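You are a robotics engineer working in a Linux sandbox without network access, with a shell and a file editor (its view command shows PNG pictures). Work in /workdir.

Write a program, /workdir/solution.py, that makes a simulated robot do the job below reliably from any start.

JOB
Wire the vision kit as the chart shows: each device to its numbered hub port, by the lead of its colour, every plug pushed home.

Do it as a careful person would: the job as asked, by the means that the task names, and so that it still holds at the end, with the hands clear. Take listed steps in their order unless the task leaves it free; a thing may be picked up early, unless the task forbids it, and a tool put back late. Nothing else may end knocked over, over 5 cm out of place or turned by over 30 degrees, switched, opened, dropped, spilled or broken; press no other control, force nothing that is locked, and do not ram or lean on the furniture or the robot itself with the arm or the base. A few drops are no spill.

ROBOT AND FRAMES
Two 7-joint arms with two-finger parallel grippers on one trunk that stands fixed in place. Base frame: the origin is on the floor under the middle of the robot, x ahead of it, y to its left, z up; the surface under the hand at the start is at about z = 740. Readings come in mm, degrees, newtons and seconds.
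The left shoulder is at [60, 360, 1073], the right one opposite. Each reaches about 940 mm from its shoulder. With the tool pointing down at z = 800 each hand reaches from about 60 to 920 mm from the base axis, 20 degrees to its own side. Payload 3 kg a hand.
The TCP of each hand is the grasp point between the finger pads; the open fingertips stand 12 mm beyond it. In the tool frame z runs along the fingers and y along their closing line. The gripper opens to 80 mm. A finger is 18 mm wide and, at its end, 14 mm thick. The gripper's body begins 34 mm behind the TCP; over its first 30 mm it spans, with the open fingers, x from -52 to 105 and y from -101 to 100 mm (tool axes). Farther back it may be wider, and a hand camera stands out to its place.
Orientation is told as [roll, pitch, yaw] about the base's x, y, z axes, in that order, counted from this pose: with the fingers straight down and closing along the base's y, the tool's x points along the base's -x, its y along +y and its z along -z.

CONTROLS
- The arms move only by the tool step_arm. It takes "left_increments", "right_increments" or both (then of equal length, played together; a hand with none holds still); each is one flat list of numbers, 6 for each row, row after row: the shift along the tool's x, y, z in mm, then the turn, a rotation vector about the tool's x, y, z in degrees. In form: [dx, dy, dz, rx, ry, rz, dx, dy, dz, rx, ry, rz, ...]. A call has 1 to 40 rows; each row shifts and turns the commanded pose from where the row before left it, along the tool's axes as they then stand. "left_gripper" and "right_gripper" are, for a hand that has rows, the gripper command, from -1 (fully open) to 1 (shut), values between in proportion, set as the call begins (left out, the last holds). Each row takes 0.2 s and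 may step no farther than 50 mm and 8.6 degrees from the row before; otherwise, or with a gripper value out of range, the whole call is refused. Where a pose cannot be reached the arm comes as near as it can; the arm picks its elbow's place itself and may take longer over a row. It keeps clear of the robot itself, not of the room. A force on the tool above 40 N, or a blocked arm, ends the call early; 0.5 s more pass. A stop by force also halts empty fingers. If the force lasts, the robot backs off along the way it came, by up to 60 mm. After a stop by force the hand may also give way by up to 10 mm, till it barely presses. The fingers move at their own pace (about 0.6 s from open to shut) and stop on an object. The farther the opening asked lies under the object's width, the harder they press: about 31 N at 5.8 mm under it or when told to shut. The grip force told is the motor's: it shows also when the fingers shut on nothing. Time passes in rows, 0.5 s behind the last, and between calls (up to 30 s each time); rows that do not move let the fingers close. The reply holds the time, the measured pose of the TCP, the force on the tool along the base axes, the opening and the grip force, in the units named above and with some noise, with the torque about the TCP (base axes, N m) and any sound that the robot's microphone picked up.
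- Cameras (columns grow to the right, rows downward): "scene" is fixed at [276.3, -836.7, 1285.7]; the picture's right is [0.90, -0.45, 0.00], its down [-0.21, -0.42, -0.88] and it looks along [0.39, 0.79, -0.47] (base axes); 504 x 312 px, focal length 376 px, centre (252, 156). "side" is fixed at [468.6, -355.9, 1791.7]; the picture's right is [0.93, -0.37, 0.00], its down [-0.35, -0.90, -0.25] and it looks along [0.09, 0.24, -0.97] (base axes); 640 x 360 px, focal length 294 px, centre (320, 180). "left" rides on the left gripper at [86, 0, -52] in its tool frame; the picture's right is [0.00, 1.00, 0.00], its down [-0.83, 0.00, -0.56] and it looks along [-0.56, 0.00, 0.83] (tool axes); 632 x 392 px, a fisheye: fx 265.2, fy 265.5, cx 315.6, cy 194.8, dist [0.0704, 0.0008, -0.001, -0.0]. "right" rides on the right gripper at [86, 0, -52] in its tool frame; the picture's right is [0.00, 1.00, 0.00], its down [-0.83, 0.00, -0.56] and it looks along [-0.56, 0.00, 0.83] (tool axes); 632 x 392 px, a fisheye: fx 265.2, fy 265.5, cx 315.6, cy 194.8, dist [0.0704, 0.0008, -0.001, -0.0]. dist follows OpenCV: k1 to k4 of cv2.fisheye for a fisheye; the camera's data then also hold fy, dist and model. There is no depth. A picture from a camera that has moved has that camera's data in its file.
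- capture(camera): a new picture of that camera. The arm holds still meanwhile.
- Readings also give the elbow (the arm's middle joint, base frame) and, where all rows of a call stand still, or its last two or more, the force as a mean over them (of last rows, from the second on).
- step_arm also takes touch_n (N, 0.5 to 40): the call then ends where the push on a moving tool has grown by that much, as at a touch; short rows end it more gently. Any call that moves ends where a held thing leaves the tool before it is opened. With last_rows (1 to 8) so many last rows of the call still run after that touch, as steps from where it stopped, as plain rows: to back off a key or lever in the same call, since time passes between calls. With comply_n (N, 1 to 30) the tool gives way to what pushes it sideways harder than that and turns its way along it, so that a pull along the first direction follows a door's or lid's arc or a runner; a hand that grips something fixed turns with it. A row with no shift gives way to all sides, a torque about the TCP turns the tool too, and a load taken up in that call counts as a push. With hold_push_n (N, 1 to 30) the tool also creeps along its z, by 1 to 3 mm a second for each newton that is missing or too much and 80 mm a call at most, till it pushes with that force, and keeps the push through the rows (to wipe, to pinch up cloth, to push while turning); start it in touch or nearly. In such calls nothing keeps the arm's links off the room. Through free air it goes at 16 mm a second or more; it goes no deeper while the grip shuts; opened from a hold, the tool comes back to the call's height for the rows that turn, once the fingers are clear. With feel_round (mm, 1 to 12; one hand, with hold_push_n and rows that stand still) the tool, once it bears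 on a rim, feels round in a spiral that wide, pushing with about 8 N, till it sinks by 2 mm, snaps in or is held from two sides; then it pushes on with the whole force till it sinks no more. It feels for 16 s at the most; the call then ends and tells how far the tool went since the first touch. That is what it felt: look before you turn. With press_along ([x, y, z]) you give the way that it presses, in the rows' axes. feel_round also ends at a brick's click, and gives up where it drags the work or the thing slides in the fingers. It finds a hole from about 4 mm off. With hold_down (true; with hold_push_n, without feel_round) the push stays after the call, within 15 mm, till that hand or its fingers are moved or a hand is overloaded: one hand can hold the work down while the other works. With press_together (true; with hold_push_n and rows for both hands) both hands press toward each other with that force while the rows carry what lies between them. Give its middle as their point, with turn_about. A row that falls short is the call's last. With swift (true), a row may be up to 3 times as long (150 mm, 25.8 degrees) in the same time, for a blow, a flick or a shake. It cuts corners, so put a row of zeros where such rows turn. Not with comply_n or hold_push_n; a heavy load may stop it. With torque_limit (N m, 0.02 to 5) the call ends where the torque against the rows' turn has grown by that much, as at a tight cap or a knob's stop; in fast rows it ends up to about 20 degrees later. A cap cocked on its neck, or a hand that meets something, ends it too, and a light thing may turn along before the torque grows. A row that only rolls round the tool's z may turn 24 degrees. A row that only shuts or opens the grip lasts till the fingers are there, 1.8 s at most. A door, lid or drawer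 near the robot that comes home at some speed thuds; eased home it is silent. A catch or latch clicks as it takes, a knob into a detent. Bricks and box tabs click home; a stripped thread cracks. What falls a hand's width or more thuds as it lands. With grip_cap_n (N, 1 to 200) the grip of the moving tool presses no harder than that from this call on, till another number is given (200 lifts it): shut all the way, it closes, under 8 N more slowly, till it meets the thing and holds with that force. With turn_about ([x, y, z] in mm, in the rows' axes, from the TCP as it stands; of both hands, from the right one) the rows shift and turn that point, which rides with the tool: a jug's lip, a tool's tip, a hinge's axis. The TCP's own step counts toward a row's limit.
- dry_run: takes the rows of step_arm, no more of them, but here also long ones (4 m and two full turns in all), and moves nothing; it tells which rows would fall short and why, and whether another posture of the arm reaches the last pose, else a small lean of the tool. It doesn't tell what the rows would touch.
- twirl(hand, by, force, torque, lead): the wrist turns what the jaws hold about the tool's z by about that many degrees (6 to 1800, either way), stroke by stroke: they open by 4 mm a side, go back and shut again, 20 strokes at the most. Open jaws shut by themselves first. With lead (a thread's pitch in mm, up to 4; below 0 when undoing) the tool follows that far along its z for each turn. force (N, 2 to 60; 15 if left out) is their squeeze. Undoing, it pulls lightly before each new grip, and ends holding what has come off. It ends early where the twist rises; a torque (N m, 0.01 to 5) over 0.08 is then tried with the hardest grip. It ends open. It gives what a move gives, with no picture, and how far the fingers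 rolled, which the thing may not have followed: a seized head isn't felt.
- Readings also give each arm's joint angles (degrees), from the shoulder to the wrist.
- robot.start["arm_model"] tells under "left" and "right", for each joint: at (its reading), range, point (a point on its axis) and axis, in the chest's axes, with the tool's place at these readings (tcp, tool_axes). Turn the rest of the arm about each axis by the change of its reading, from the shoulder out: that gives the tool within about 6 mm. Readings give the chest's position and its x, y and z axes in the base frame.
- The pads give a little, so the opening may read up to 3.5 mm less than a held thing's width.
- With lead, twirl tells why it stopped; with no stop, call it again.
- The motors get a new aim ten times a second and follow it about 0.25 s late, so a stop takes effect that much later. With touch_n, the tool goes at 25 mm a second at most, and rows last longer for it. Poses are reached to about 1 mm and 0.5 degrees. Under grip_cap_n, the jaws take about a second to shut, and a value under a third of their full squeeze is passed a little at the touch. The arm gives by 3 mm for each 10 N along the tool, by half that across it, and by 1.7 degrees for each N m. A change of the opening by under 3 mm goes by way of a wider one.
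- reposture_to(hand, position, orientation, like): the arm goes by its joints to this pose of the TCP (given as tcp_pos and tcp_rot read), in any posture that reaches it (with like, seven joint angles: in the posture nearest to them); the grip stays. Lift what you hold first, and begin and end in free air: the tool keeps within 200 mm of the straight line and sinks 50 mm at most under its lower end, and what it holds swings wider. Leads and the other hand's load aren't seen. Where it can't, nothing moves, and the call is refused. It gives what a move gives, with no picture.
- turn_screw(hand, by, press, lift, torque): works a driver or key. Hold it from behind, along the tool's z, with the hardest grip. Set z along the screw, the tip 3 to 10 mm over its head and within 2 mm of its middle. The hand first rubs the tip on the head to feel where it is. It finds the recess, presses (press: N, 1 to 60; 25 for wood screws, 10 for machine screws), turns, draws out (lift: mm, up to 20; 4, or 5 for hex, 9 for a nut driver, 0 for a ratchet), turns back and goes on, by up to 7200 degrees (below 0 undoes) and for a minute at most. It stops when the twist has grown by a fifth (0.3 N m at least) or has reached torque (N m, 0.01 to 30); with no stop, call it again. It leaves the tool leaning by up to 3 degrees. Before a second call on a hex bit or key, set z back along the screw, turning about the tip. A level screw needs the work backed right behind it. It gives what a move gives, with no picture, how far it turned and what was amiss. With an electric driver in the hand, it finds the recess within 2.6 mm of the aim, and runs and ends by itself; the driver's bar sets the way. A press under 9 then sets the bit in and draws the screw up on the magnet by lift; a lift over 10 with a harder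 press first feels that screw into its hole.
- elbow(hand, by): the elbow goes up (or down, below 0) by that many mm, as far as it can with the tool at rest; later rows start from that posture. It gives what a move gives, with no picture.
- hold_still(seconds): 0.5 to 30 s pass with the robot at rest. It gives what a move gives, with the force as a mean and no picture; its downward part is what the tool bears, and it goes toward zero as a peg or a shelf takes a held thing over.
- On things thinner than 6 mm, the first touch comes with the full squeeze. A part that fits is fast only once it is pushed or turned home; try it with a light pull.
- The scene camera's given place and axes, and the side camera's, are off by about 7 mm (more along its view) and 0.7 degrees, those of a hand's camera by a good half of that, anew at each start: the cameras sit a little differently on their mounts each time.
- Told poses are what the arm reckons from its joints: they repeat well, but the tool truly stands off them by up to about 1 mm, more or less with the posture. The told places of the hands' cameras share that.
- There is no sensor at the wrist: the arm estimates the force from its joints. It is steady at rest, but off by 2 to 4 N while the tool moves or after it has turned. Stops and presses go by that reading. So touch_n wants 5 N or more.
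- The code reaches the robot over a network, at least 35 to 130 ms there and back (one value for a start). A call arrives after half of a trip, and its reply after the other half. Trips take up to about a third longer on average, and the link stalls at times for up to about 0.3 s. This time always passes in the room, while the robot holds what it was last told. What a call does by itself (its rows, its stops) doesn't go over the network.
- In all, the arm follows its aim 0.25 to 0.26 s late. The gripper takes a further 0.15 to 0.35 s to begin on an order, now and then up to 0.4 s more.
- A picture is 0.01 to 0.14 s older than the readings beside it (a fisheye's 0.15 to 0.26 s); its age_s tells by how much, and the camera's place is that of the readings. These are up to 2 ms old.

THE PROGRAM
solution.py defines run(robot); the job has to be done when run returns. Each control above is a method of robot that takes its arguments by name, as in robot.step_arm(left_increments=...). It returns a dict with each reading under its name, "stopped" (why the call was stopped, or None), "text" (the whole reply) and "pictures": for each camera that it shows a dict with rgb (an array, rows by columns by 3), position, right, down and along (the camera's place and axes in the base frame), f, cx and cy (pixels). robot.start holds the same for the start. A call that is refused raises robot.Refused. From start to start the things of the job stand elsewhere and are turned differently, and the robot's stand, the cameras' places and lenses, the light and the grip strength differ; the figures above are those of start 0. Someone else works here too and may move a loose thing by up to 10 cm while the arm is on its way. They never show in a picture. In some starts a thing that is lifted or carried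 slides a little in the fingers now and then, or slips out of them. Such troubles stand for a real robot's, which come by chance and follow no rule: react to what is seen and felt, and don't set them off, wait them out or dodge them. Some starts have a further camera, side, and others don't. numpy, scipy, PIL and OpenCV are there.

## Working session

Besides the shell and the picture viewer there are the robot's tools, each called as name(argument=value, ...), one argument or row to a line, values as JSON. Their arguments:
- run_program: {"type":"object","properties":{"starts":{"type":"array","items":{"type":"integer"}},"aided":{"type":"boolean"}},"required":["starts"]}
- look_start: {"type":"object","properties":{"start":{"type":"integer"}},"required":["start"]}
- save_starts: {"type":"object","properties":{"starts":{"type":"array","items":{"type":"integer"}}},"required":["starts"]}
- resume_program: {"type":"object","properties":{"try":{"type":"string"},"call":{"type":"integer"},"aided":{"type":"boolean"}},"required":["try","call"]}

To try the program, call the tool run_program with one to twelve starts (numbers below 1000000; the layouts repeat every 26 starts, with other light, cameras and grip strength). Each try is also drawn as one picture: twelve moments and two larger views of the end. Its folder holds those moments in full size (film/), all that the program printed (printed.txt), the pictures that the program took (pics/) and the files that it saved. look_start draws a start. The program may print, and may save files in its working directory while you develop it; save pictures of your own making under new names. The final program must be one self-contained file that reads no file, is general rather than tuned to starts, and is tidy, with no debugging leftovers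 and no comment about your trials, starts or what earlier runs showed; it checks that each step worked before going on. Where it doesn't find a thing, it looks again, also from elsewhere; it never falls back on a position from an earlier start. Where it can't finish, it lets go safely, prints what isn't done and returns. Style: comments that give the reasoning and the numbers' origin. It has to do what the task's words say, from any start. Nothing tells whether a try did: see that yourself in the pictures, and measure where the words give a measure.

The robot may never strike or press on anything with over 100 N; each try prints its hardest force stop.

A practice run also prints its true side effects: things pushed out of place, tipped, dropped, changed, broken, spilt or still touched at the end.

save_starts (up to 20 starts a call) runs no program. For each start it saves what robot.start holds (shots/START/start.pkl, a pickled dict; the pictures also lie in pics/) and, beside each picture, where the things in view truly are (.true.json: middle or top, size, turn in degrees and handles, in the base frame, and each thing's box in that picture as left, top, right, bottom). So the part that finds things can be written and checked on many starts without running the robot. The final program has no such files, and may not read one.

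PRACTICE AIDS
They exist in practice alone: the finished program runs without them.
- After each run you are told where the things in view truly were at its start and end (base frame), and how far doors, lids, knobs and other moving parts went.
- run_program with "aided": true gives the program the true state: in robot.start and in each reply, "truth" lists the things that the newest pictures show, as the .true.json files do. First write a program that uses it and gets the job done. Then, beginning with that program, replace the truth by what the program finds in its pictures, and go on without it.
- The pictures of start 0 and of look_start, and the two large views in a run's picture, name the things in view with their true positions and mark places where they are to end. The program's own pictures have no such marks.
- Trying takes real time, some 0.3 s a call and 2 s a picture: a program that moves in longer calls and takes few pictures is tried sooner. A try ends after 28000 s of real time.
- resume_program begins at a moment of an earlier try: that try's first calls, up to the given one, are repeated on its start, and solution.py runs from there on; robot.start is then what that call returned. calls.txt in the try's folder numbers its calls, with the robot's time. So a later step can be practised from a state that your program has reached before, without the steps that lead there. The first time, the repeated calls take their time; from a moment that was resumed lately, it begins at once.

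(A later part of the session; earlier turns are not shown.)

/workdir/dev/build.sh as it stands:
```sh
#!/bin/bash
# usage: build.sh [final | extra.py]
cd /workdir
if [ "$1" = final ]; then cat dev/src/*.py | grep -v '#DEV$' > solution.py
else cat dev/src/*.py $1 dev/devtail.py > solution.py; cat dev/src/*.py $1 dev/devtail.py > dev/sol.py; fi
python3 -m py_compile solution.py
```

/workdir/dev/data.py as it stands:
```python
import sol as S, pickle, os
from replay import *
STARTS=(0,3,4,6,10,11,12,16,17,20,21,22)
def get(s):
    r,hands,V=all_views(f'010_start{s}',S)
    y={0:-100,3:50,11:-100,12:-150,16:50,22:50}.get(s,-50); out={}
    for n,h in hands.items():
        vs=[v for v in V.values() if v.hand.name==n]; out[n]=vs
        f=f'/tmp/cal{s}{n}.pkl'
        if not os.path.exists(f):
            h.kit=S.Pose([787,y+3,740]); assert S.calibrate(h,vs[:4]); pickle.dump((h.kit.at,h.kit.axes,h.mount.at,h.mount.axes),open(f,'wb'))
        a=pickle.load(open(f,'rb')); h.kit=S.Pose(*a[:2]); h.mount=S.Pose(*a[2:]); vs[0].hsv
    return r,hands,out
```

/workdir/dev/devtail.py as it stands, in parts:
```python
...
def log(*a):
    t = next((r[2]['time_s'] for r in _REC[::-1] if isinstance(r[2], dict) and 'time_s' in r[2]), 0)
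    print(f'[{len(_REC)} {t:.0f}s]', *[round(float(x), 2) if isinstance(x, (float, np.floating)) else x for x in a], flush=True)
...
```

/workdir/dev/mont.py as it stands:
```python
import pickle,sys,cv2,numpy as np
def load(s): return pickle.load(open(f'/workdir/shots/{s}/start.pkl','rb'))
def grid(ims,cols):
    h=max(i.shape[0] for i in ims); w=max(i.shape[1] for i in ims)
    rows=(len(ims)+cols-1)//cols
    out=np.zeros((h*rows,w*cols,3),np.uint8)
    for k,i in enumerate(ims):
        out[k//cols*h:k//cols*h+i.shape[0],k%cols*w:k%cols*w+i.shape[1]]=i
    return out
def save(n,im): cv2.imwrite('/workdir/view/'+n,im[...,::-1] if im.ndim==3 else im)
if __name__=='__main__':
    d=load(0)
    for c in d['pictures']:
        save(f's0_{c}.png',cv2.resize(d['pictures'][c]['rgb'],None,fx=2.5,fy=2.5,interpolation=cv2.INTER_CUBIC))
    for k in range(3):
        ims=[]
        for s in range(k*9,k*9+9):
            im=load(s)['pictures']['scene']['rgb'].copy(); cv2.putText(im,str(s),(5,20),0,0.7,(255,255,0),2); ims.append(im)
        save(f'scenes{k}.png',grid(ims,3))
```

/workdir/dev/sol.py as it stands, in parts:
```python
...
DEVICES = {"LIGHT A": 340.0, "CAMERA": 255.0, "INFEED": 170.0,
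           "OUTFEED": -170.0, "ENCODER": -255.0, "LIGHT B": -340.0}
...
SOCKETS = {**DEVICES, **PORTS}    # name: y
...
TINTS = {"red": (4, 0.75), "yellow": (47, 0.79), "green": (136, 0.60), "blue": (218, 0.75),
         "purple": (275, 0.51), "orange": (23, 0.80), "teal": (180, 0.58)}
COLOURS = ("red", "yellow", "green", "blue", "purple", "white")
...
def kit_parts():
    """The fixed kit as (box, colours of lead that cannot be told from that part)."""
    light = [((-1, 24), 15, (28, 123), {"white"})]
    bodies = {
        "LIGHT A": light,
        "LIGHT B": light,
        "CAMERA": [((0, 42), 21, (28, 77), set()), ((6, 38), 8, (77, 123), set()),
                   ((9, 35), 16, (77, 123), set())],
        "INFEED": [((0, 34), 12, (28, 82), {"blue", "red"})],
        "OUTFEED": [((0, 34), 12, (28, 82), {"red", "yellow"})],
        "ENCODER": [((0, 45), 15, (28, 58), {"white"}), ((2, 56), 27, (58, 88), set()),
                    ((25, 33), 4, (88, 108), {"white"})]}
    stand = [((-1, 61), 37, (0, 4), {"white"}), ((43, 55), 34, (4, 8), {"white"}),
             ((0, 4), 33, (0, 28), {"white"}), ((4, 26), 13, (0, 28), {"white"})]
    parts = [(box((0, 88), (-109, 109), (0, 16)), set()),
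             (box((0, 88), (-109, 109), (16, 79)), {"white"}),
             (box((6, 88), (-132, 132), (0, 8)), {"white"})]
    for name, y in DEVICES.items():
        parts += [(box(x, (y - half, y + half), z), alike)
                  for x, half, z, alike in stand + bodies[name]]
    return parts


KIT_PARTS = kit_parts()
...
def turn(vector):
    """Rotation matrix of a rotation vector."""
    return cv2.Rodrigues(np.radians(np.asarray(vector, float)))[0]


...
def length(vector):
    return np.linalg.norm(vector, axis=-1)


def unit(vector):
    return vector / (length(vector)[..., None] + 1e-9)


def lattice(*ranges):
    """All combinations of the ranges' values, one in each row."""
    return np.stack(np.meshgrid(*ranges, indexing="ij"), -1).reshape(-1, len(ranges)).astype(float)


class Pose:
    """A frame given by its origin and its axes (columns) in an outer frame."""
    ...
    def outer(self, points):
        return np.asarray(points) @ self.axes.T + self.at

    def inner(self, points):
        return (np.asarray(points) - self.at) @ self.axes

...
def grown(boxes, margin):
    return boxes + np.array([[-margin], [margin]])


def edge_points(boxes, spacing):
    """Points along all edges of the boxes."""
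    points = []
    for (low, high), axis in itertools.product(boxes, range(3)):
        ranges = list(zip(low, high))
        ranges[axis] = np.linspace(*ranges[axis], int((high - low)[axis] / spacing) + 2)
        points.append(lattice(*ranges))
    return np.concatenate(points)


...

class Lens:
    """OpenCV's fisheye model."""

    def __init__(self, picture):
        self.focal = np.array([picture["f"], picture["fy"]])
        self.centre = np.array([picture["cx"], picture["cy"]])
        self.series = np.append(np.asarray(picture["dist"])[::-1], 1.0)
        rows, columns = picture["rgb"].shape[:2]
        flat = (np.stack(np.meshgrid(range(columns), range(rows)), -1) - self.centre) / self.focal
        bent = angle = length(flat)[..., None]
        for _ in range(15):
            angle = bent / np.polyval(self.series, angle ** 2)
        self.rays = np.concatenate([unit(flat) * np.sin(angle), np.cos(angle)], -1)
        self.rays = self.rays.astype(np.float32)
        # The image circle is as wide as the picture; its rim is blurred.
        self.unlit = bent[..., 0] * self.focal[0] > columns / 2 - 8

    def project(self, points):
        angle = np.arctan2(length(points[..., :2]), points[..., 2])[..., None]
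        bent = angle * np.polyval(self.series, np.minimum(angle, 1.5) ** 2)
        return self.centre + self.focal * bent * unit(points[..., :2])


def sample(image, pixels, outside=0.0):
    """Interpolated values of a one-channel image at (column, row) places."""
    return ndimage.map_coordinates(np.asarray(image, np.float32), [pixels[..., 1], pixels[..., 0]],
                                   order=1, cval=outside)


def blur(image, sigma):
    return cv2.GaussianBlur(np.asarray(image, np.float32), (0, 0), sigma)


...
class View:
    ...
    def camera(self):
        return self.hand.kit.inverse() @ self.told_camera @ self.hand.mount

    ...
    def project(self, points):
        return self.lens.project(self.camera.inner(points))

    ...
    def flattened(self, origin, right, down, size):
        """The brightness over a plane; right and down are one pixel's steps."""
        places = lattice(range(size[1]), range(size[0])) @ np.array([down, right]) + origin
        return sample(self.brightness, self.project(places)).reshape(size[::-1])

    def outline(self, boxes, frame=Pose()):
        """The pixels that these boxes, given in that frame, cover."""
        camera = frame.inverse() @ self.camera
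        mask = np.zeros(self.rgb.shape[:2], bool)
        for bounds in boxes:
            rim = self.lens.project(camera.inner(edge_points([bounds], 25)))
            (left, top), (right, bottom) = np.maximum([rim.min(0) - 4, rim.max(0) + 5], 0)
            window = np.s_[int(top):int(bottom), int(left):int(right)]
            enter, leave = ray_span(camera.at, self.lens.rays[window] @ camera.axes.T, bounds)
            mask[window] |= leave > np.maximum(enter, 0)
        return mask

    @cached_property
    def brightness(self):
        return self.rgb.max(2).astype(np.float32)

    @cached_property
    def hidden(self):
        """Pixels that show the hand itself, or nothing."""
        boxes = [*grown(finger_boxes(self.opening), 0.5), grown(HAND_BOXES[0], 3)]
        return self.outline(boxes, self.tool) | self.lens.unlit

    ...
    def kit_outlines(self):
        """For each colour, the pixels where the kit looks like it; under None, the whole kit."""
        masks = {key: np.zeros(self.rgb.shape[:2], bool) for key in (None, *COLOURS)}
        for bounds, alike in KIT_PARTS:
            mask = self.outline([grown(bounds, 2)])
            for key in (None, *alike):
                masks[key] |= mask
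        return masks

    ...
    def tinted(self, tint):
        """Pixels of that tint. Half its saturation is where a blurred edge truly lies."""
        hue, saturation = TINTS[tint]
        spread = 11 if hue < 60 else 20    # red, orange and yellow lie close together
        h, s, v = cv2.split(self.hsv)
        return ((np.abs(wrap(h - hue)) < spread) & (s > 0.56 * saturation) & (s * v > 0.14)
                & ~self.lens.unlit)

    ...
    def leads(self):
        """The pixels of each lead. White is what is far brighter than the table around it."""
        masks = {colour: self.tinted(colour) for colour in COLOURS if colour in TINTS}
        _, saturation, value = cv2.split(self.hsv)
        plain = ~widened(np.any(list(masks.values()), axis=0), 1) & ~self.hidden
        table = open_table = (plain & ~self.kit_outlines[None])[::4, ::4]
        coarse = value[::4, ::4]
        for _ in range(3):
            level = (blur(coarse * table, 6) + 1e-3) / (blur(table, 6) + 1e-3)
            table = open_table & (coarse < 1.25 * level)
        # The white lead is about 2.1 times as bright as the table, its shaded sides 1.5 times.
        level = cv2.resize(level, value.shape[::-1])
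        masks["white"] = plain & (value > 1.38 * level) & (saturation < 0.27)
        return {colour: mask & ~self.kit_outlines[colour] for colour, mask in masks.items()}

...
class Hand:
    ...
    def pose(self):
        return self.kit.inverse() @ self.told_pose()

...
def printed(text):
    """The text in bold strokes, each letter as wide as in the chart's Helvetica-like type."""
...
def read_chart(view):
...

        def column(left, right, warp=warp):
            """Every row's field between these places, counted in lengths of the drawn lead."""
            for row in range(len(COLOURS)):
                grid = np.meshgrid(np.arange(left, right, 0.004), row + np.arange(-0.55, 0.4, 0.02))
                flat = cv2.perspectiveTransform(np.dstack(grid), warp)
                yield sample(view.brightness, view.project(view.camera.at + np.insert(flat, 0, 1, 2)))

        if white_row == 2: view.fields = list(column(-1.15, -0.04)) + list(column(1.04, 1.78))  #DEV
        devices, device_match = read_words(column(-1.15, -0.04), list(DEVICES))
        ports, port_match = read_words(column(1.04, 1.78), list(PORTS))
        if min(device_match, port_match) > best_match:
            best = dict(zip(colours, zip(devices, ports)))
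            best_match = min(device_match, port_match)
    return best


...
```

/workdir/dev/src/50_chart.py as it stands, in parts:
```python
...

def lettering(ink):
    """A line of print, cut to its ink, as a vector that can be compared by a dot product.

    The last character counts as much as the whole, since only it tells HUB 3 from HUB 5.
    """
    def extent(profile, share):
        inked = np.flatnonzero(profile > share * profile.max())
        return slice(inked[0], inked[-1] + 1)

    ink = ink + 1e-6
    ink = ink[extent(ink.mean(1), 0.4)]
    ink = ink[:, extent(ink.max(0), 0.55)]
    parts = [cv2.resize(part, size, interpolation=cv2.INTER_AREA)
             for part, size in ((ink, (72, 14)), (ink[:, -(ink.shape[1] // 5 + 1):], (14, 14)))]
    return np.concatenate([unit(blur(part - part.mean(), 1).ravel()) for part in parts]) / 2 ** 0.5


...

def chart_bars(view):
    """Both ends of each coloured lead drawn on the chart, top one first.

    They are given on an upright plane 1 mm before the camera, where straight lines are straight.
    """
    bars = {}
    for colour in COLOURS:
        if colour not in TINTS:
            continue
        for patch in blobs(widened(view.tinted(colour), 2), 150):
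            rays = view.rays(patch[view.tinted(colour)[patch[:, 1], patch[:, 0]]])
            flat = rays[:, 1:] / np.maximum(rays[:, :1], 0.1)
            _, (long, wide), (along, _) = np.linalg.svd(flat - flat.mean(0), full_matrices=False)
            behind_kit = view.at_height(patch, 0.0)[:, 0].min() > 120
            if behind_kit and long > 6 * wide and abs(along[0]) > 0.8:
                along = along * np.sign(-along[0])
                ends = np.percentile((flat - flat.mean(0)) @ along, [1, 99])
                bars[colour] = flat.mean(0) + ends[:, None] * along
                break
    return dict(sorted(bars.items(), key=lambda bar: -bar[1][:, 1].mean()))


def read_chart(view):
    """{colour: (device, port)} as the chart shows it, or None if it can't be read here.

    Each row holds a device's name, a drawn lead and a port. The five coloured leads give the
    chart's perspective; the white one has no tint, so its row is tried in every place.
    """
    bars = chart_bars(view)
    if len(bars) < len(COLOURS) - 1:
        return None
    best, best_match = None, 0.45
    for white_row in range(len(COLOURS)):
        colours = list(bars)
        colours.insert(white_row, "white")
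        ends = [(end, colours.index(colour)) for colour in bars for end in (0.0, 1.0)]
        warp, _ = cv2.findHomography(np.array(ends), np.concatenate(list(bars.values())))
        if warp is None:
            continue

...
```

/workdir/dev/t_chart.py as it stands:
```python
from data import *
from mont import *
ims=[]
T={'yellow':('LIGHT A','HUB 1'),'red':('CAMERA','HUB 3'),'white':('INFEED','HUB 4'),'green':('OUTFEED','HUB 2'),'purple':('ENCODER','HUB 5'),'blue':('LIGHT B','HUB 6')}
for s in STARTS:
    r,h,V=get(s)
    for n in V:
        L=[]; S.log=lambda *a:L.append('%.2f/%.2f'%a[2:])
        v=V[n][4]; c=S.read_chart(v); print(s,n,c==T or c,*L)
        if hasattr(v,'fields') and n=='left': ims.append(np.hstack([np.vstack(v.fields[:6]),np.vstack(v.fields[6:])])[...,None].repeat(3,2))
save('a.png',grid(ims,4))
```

View /workdir/view/a.png

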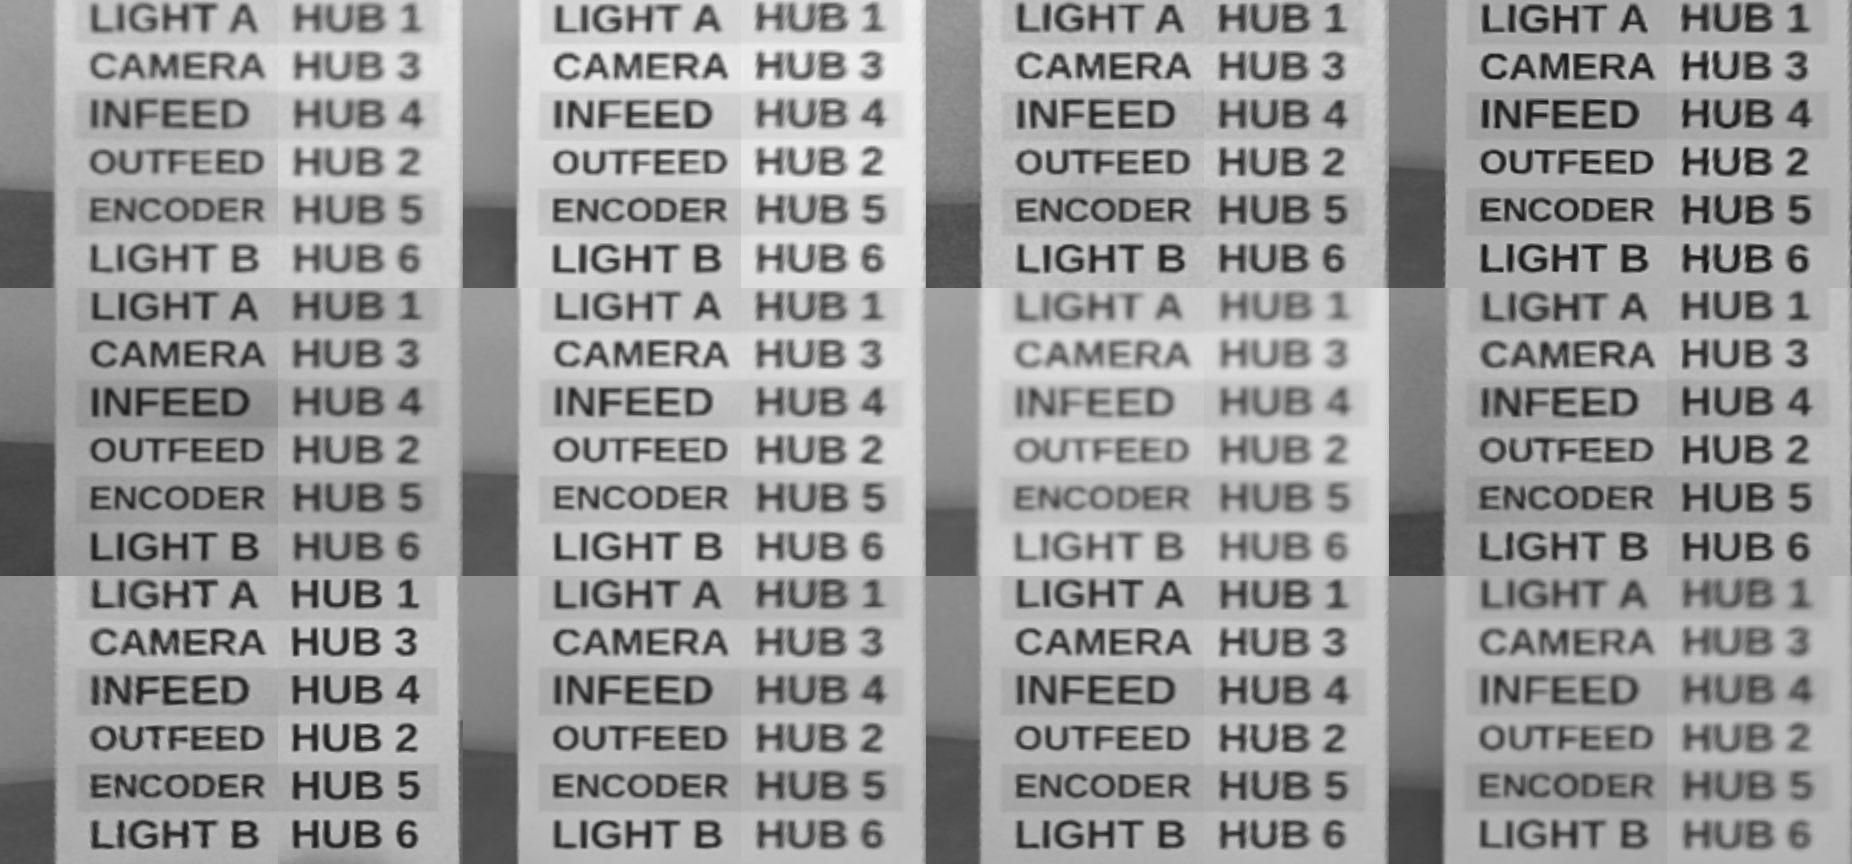

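```bash
cd /workdir/dev && sed -i 's/column(-1.15, -0.04)/column(-0.85, -0.04)/g; s/column(1.04, 1.78)/column(1.04, 1.68)/g; s/np.arange(-0.55, 0.4, 0.02)/np.arange(-0.62, 0.3, 0.02)/' src/50_chart.py && ./build.sh && python3 t_chart.py; python3 - <<'E'
from sol import *
from mont import *
save('a.png',grid([(255*printed(w)).astype(np.uint8)[::2,::2,None].repeat(3,2) for w in SOCKETS],4))
E
```

```text
0 left True 0.32/0.11 0.75/0.70 0.82/0.12 0.34/0.00
0 right True 0.37/0.16 0.81/0.73 0.72/0.05 0.36/0.05
3 left True 0.69/0.13 0.71/0.65 0.85/0.11 0.35/0.01
3 right True 0.39/0.14 0.75/0.72 0.78/0.10 0.33/0.04
4 left None 0.38/0.14 0.80/0.73 0.75/0.02 0.37/0.09
4 right True 0.38/0.14 0.77/0.72 0.75/0.15
6 left {'yellow': ('LIGHT A', 'HUB 4'), 'red': ('CAMERA', 'HUB 3'), 'white': ('INFEED', 'HUB 1'), 'green': ('OUTFEED', 'HUB 2'), 'purple': ('ENCODER', 'HUB 5'), 'blue': ('LIGHT B', 'HUB 6')} 0.39/0.11 0.81/0.72 0.67/0.04 0.31/0.03
6 right None 0.34/0.13 0.76/0.70 0.70/0.03
10 left True 0.33/0.07 0.79/0.74 0.83/0.12 0.35/0.00
10 right True 0.39/0.14 0.77/0.72 0.81/0.12 0.35/0.00
11 left True 0.35/0.10 0.70/0.67 0.82/0.07 0.34/0.09
11 right True 0.38/0.15 0.75/0.69 0.77/0.08 0.36/0.02
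12 left True 0.32/0.07 0.65/0.59 0.76/0.09 0.36/0.06
12 right {'yellow': ('LIGHT A', 'HUB 4'), 'red': ('CAMERA', 'HUB 3'), 'white': ('INFEED', 'HUB 1'), 'green': ('OUTFEED', 'HUB 2'), 'purple': ('ENCODER', 'HUB 5'), 'blue': ('LIGHT B', 'HUB 6')} 0.76/0.69 0.69/0.04 0.35/0.07
16 left True 0.38/0.12 0.78/0.74 0.70/0.05 0.35/0.04
16 right {'yellow': ('LIGHT A', 'HUB 4'), 'red': ('CAMERA', 'HUB 3'), 'white': ('INFEED', 'HUB 1'), 'green': ('OUTFEED', 'HUB 2'), 'purple': ('ENCODER', 'HUB 5'), 'blue': ('LIGHT B', 'HUB 6')} 0.36/0.17 0.61/0.57 0.65/0.12 0.35/0.04
17 left None 0.36/0.12 0.82/0.79 0.62/0.01 0.39/0.09
17 right {'yellow': ('LIGHT A', 'HUB 4'), 'red': ('CAMERA', 'HUB 3'), 'white': ('INFEED', 'HUB 1'), 'green': ('OUTFEED', 'HUB 2'), 'purple': ('ENCODER', 'HUB 5'), 'blue': ('LIGHT B', 'HUB 6')} 0.34/0.14 0.79/0.71 0.69/0.06
20 left True 0.62/0.09 0.75/0.70 0.83/0.10
20 right None 0.39/0.11 0.82/0.75 0.72/0.03 0.31/0.00
21 left None 0.37/0.14 0.74/0.70 0.76/0.03
21 right True 0.40/0.13 0.66/0.64 0.69/0.12 0.33/0.05
22 left True 0.66/0.13 0.69/0.70 0.81/0.07 0.35/0.05
22 right True 0.37/0.14 0.72/0.63 0.78/0.09 0.34/0.02
```

View /workdir/view/a.png

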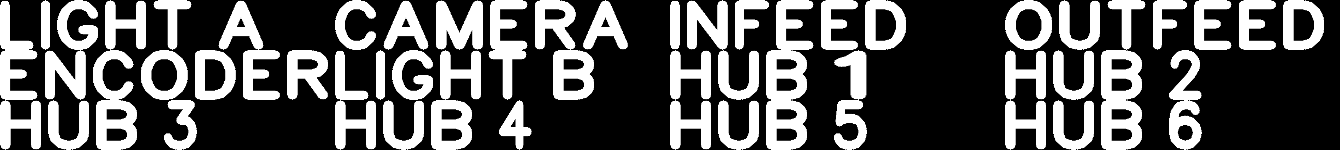

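```bash
cd /workdir/dev && python3 - <<'E'
s=open('src/50_chart.py').read()
a=s.index('def lettering'); b=s.index('def chart_bars')
s=s[:a]+'''# The chart's type is a bold Helvetica. OpenCV's letters are near enough once they have its
# widths, but its digits are not, so they are given as strokes: x, y pairs, 100 high.
LETTER_WIDTHS = {" ": 20, "I": 20, "L": 68, "F": 70, "E": 76, "T": 78, "A": 92, "O": 95, "M": 96}
DIGIT_STROKES = {
    "1": (10, 24, 36, 8, 36, 92, 8, 92, 62, 92),
    "2": (9, 27, 15, 14, 33, 8, 51, 13, 57, 28, 48, 46, 18, 72, 8, 92, 60, 92),
    "3": (9, 22, 33, 8, 50, 13, 55, 30, 30, 48, 50, 54, 58, 70, 51, 87, 30, 92, 8, 76),
    "4": (48, 92, 48, 8, 6, 72, 62, 72),
    "5": (57, 8, 15, 8, 11, 48, 33, 39, 52, 47, 58, 66, 51, 85, 30, 92, 8, 78),
    "6": (55, 19, 38, 8, 19, 14, 9, 48, 14, 80, 34, 92, 53, 84, 58, 66, 52, 48, 36, 43, 12, 56)}


def printed(text):
    """The text as the chart would print it."""
    line = []
    for character in text:
        if character in DIGIT_STROKES:
            stroke = np.int32(DIGIT_STROKES[character]).reshape(-1, 2)
            glyph = cv2.polylines(np.zeros((100, 67), np.uint8), [stroke], False, 1, 17)
        else:
            glyph = cv2.putText(np.zeros((160, 160), np.uint8), character, (20, 120),
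                                cv2.FONT_HERSHEY_SIMPLEX, 4, 1, 17)
            left, top, width, height = cv2.boundingRect(glyph)
            glyph = cv2.resize(glyph[top:top + height + 1, left:left + width + 1],
                               (LETTER_WIDTHS.get(character, 83), 100))
        line += [glyph, np.zeros((100, 13), np.uint8)]
    return np.hstack(line)


def lettering(ink):
    """A line of print, cut to its ink and brought to one size."""
    def extent(profile, share):
        inked = np.flatnonzero(profile >= share * profile.max())
        return slice(inked[0], inked[-1] + 1)

    ink = ink[extent(ink.mean(1), 0.4)]
    ink = ink[:, extent(ink.max(0), 0.55)]
    return cv2.resize(ink.astype(np.float32), (100, 20), interpolation=cv2.INTER_AREA)


def read_words(fields, words):
    """Which of the words each field of dark print shows, and how well they match (up to 1).

    The match is 0 if two fields could about as well be read the other way round.
    """
    def likeness(line, model):
        # The last character counts as much as the whole: only it tells HUB 3 from HUB 5.
        return np.mean([cv2.matchTemplate(np.pad(line, 2)[:, first:], model[:, first:],
                                          cv2.TM_CCOEFF_NORMED).max() for first in (0, 80)])

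    lines = [lettering(np.clip(0.88 - field / (np.percentile(field, 85) + 1), 0, 1))
             for field in fields]
    models = [blur(lettering(printed(word)), 1) for word in words]
    match = np.array([[likeness(line, model) for model in models] for line in lines])
    order = linear_sum_assignment(-match)[1]
    chosen = np.diag(match[:, order])
    loss = chosen[:, None] - match[:, order]
    margin = (loss + loss.T + np.eye(len(words))).min()
    if chosen.min() > 0.45: log("read", order, chosen.min(), margin)  #DEV
    return [words[k] for k in order], chosen.min() * (margin > 0.08)


'''+s[b:]
s=s.replace("None, 0.45","None, 0.55")
open('src/50_chart.py','w').write(s)
E
./build.sh && python3 t_chart.py
```

```text
0 left True 0.84/0.57 0.83/0.16
0 right True 0.85/0.56 0.89/0.17
3 left True 0.62/0.09 0.82/0.54 0.83/0.14
3 right True 0.83/0.56 0.86/0.18
4 left True 0.84/0.54 0.89/0.16
4 right True 0.83/0.55 0.82/0.17
6 left True 0.83/0.56 0.90/0.14
6 right True 0.83/0.56 0.90/0.17
10 left True 0.83/0.53 0.76/0.12
10 right True 0.84/0.53 0.77/0.17
11 left True 0.80/0.54 0.87/0.16
11 right True 0.83/0.55 0.90/0.17
12 left True 0.82/0.52 0.70/0.15
12 right True 0.87/0.56 0.91/0.13
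16 left True 0.84/0.55 0.91/0.14
16 right True 0.83/0.61 0.89/0.17
17 left True 0.84/0.54 0.90/0.19
17 right True 0.85/0.55 0.89/0.13
20 left True 0.55/0.01 0.82/0.54 0.87/0.16
20 right True 0.84/0.54 0.91/0.17
21 left True 0.82/0.55 0.90/0.15
21 right True 0.85/0.62 0.81/0.14
22 left True 0.61/0.07 0.81/0.56 0.84/0.20
22 right True 0.83/0.54 0.79/0.15
```

```bash
cd /workdir/dev && python3 - <<'E'
from data import *
from sol import *
from mont import *
ims=[]
for s in (0,4,12,16,20,22):
    r,h,V=get(s); vs=V['left'][:4]+V['right'][:4]
    for n,y in DEVICES.items():
        v=min(vs,key=lambda v:length(v.camera.at-[0,y,0]))
        ims.append(v.flattened(np.array([0,y+36,32]),-Y/4,-Z/4,(288,128))[...,None].repeat(3,2))
save('a.png',grid(ims,6))
E
```

```text
(no output)
```

View /workdir/view/a.png

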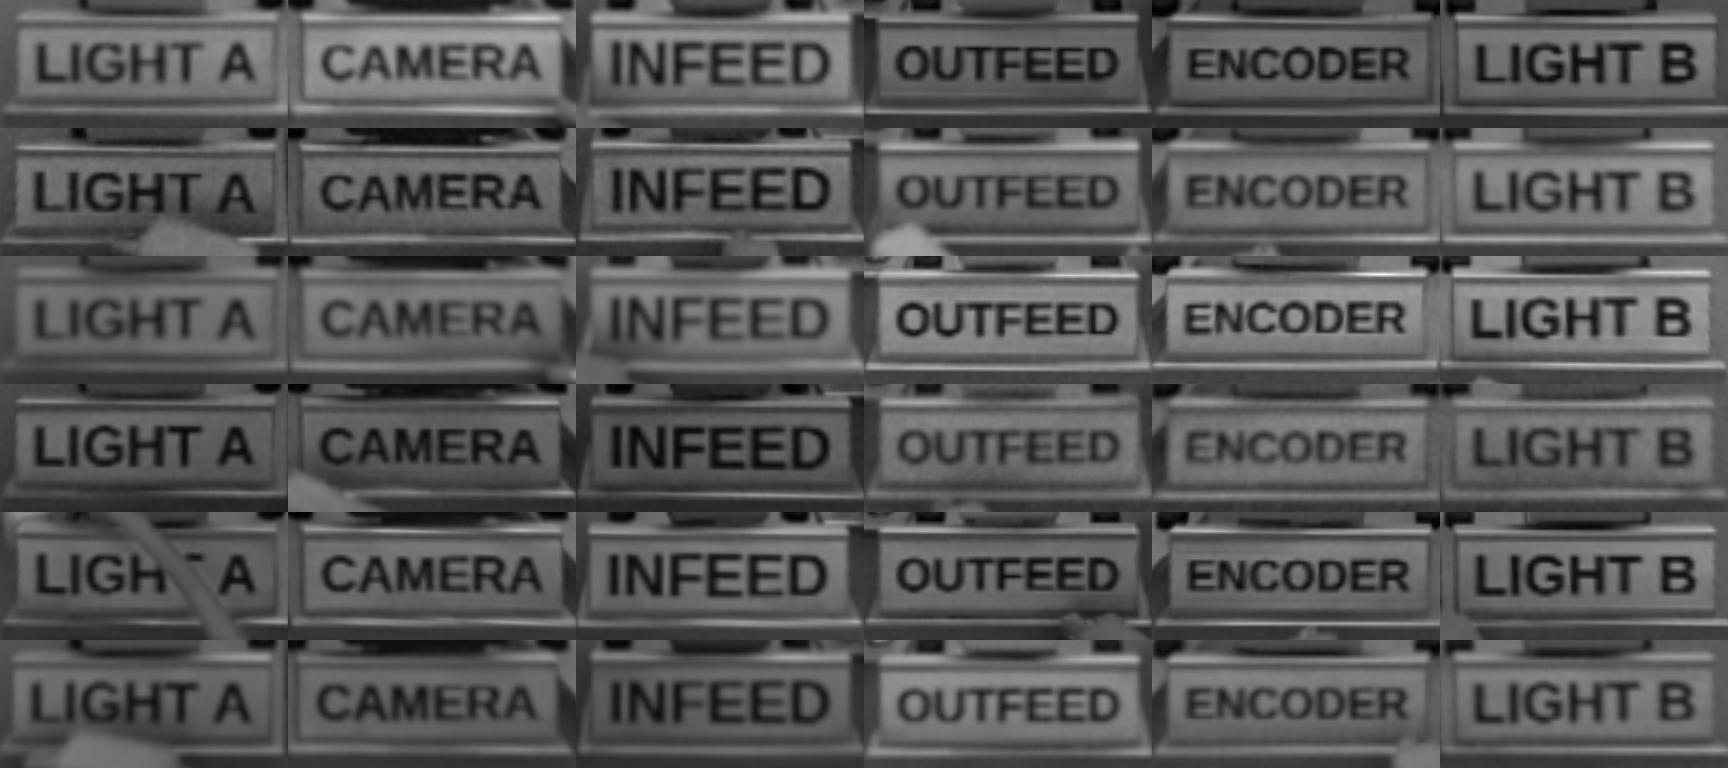

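```bash
cd /workdir/dev && python3 - <<'E'
s=open('src/50_chart.py').read()
s=s.replace("chosen.min() * (margin > 0.08)","chosen.mean() * (margin > 0.08)").replace("None, 0.55","None, 0.7")
s=s.replace('''if chosen.min() > 0.45: log("read", order, chosen.min(), margin)''','''if chosen.mean() > 0.65: log("read", order, chosen.mean(), margin)''')
s=s.replace('''def chart_bars''','''def read_plates(views):
    """{name on a plate: the socket above that plate}, or None if they can't be read."""
    fields = []
    for y in DEVICES.values():
        view = min(views, key=lambda view, y=y: length(view.camera.at - y * Y))
        # The print is 56 mm wide and runs from 10 to 22 mm above the table.
        fields.append(view.flattened(np.array([0, y + 30, 23.5]), -Y / 4, -Z / 4, (240, 60)))
    names, match = read_words(fields, list(DEVICES))
    return dict(zip(names, DEVICES)) if match > 0.55 else None


def chart_bars''')
open('src/50_chart.py','w').write(s)
E
./build.sh && python3 t_chart.py | grep -c True; python3 - <<'E'
from data import *
from sol import *
from mont import *
import time
ims=[]
C={'red':(255,0,0),'yellow':(255,255,0),'green':(0,255,0),'blue':(0,90,255),'purple':(255,0,255),'white':(255,255,255)}
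for s in STARTS:
    r,h,V=get(s); vs=V['left'][:4]+V['right'][:4]
    read_plates(vs)
    if s in (3,12,20,21):
      for v in (V['left'][6],V['left'][10],V['right'][7]):
        t=time.time(); im=v.rgb//2; 
        for c,m in v.leads.items(): im[m]=C[c]
        im[v.hidden]//=2; ims.append(im[::-1,::-1])
print(time.time()-t)
save('a.png',grid(ims,3))
E
```

```text
24
[0 0s] read [0 1 2 3 4 5] 0.85 0.53
[0 0s] read [0 1 2 3 4 5] 0.84 0.55
[0 0s] read [0 1 2 3 4 5] 0.83 0.5
[0 0s] read [0 1 2 3 4 5] 0.87 0.58
[0 0s] read [0 1 2 3 4 5] 0.84 0.58
[0 0s] read [0 1 2 3 4 5] 0.78 0.54
[0 0s] read [0 1 2 3 4 5] 0.85 0.49
[0 0s] read [0 1 2 3 4 5] 0.8 0.4
[0 0s] read [0 1 2 3 4 5] 0.72 0.48
[0 0s] read [0 1 2 3 4 5] 0.86 0.54
[0 0s] read [0 1 2 3 4 5] 0.78 0.55
[0 0s] read [0 1 2 3 4 5] 0.76 0.49
0.6892111301422119
```

View /workdir/view/a.png

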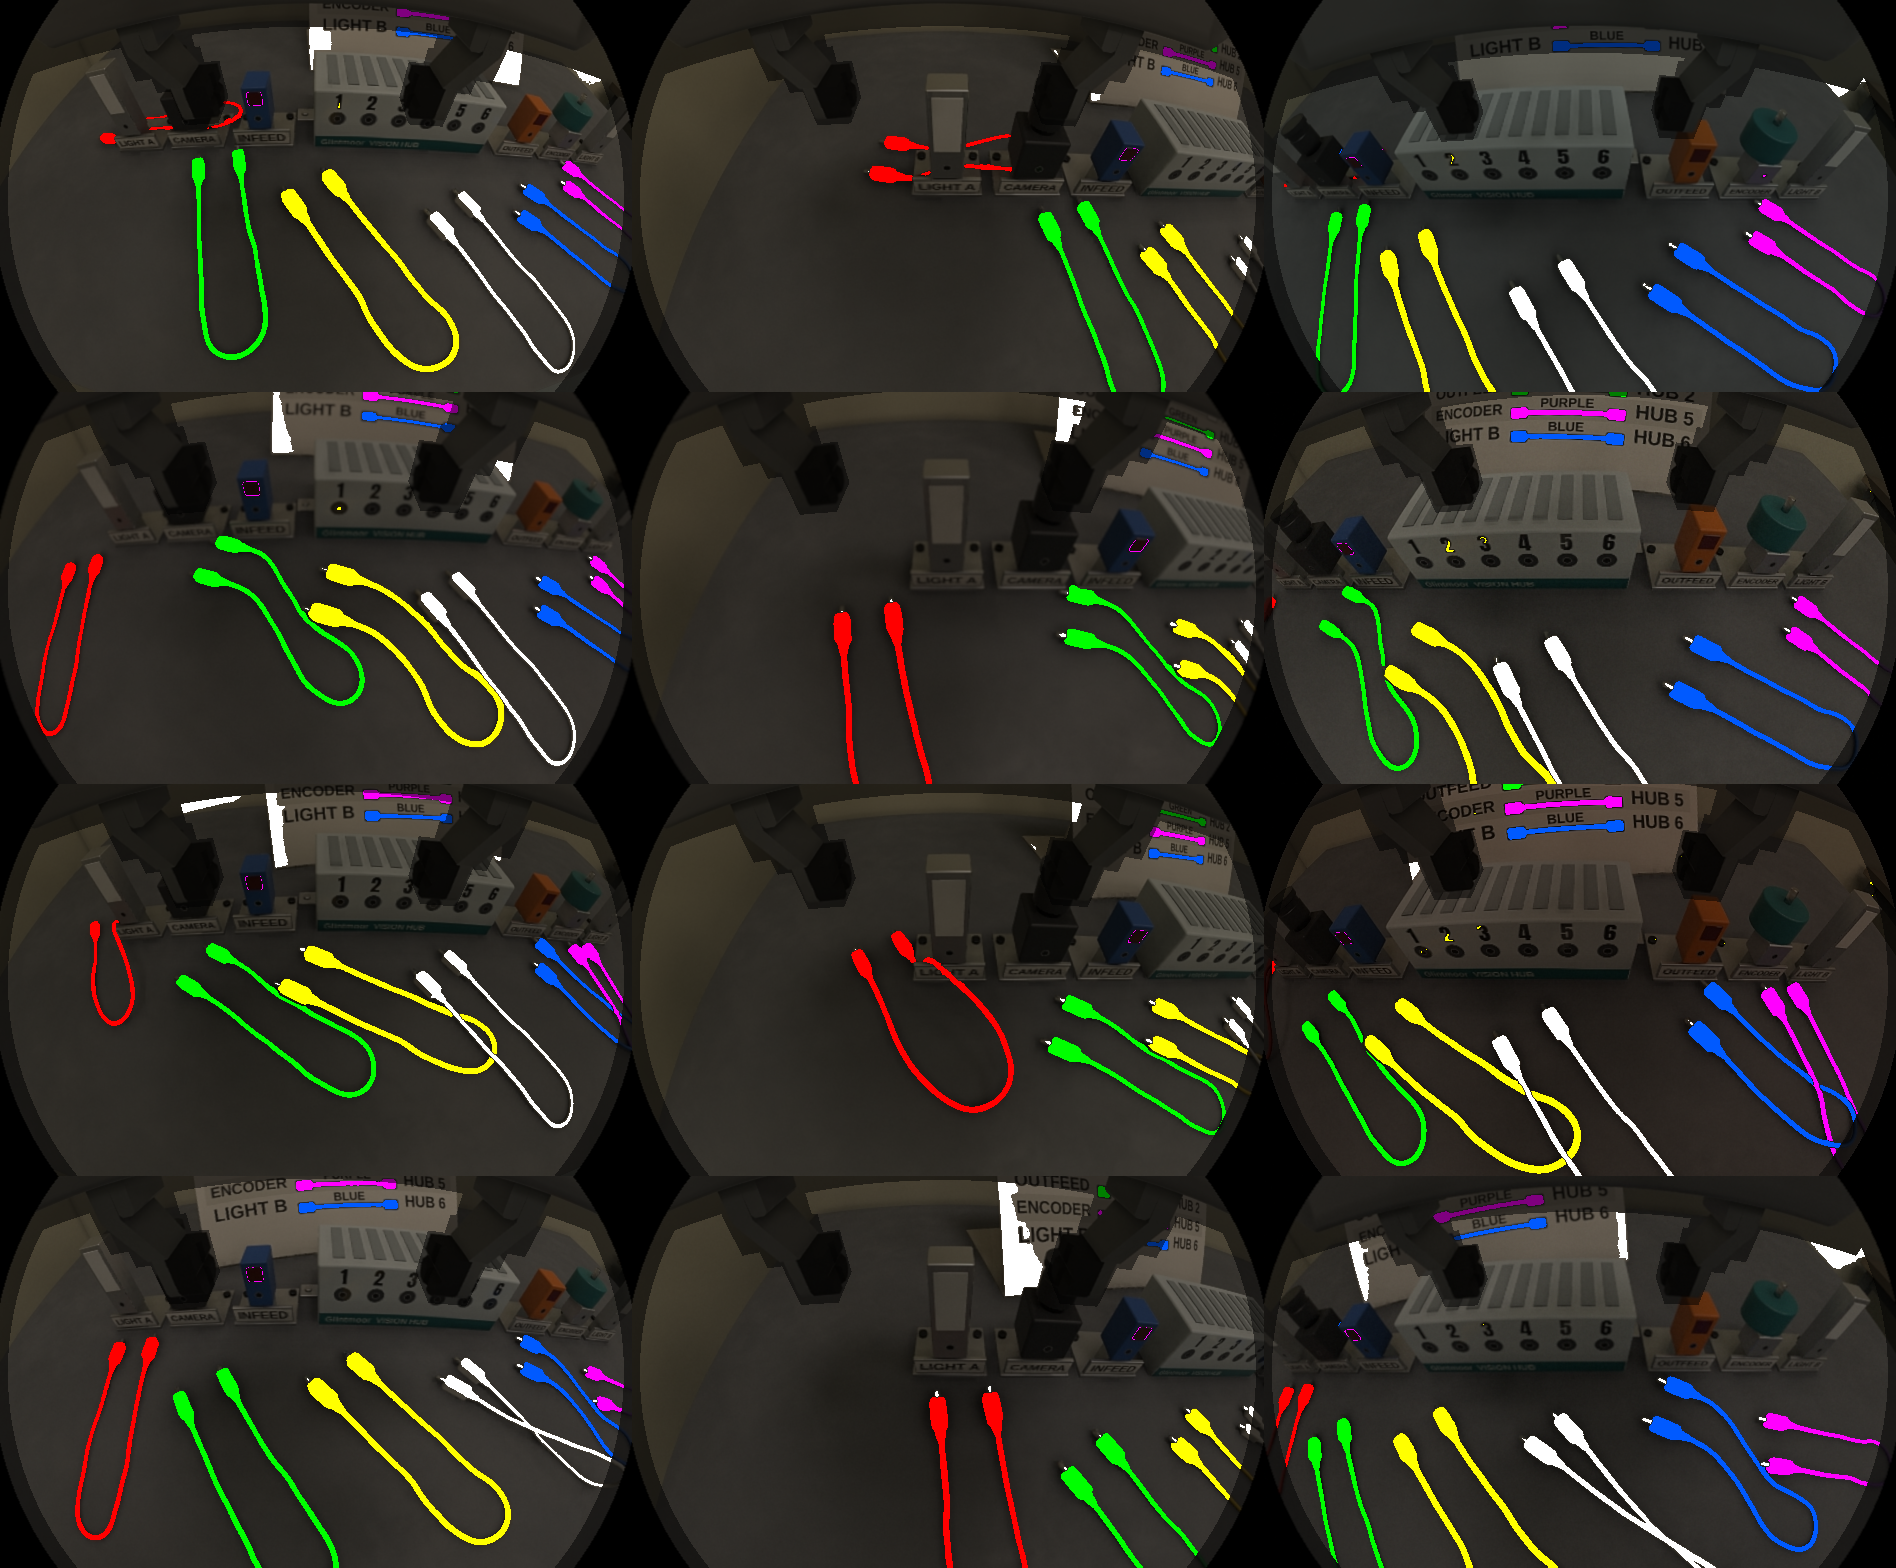

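```bash
cd /workdir/dev && python3 - <<'E'
s=open('src/20_view.py').read()
a=s.index('    def outline'); b=s.index('    @cached_property\n    def brightness')
s=s[:a]+'''    def outline(self, boxes, frame=Pose()):
        """The pixels that these boxes, given in that frame, cover."""
        mask = np.zeros(self.rgb.shape[:2], np.uint8)
        for low, high in boxes:
            for face in self.project(frame.outer(low + CUBE_FACES * (high - low))):
                cv2.fillPoly(mask, [np.int32(face.round())], 1)
        return mask > 0

'''+s[b:]
a=s.index('        masks = {key: np.zeros'); b=s.index('    @cached_property\n    def hsv')
s=s[:a]+'''        return {key: self.outline([grown(bounds, 1.5) for bounds, alike in KIT_PARTS
                                   if key is None or key in alike]) for key in (None, *COLOURS)}

'''+s[b:]
a=s.index('        masks = {colour: self.tinted'); b=s.index('        plain = ')
s=s[:a]+'''        _, saturation, value = cv2.split(self.hsv)
        masks = {}
        for colour in TINTS.keys() & COLOURS:
            # A blurred edge truly lies where the colour has half its strength.
            strength = saturation * value * self.tinted(colour)
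            masks[colour] = strength > 0.4 * cv2.dilate(strength, np.ones((7, 7)))
'''+s[b:]
s=s.replace('"""Pixels of that tint. Half its saturation is where a blurred edge truly lies."""','"""Pixels of that hue with a good half of its saturation."""')
s=s.replace('''class Lens:''','''# The rims of a unit cube's faces, in short pieces because a fisheye bends straight lines.
SQUARE = np.transpose([np.interp(np.arange(32) / 8, range(5), side)
                       for side in ([0, 1, 1, 0, 0], [0, 0, 1, 1, 0])])
CUBE_FACES = np.array([np.insert(SQUARE, axis, end, 1) for axis in range(3) for end in (0, 1)])


class Lens:''')
open('src/20_view.py','w').write(s)
s=open('src/10_head.py').read()
a=s.index('def edge_points')
s=s[:a]+'''def gap(pose, boxes, fixed):
    """The least gap between boxes that ride with the pose and fixed ones (separating axes)."""
    own = pose.axes.T
    axes = np.concatenate([np.eye(3), own, unit(np.cross(np.eye(3)[:, None], own)).reshape(9, 3)])
    apart = np.abs((pose.outer(boxes.mean(1)) @ axes.T)[:, None] - fixed.mean(1) @ axes.T)
    sizes = (np.ptp(boxes, axis=1) @ np.abs(own @ axes.T))[:, None] + np.ptp(fixed, axis=1) @ np.abs(axes.T)
    return (apart - sizes / 2).max(-1).min()


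'''
s=s.replace('{"blue", "red"})],','{"blue", "red", "purple"})],')
open('src/10_head.py','w').write(s)
E
./build.sh; python3 - <<'E'
from data import *
from sol import *
from mont import *
import time
ims=[]
for s,n,k,c,p,yaw in [(0,'left',2,'yellow',(715,50),14),(0,'left',3,'white',(712,-89),33),(0,'left',1,'green',(734,132),57),(3,'left',10,'red',(814,459),79),(6,'left',7,'yellow',(672,55),37),(6,'left',7,'green',(725,121),62)]:
    r,h,V=get(s); v=V[n][k]; P=Pose(h[n].kit.inner([*p,746.5]),turn(yaw*Z))
    g=lattice(np.arange(-20,20,.125),np.arange(-45,30,.125),[0])[:,[1,0,2]]
    px=v.project(P.outer(g)); t=time.time(); m=v.leads[c]; print(time.time()-t)
    im=np.stack([sample(v.rgb[...,i],px) for i in range(3)],-1).reshape(320,600,3).astype(np.uint8).copy()
    cs,_=cv2.findContours((sample(m,px).reshape(320,600)>.5).astype(np.uint8),cv2.RETR_LIST,1); cv2.drawContours(im,cs,-1,(255,0,255))
    im[::40,::4]=255; im[::4,::40]=255; ims.append(im)
save('a.png',grid(ims,3))
E
```

```text
0.08785605430603027
0.056449174880981445
0.06607651710510254
0.06922054290771484
0.0964353084564209
0.05266618728637695
```

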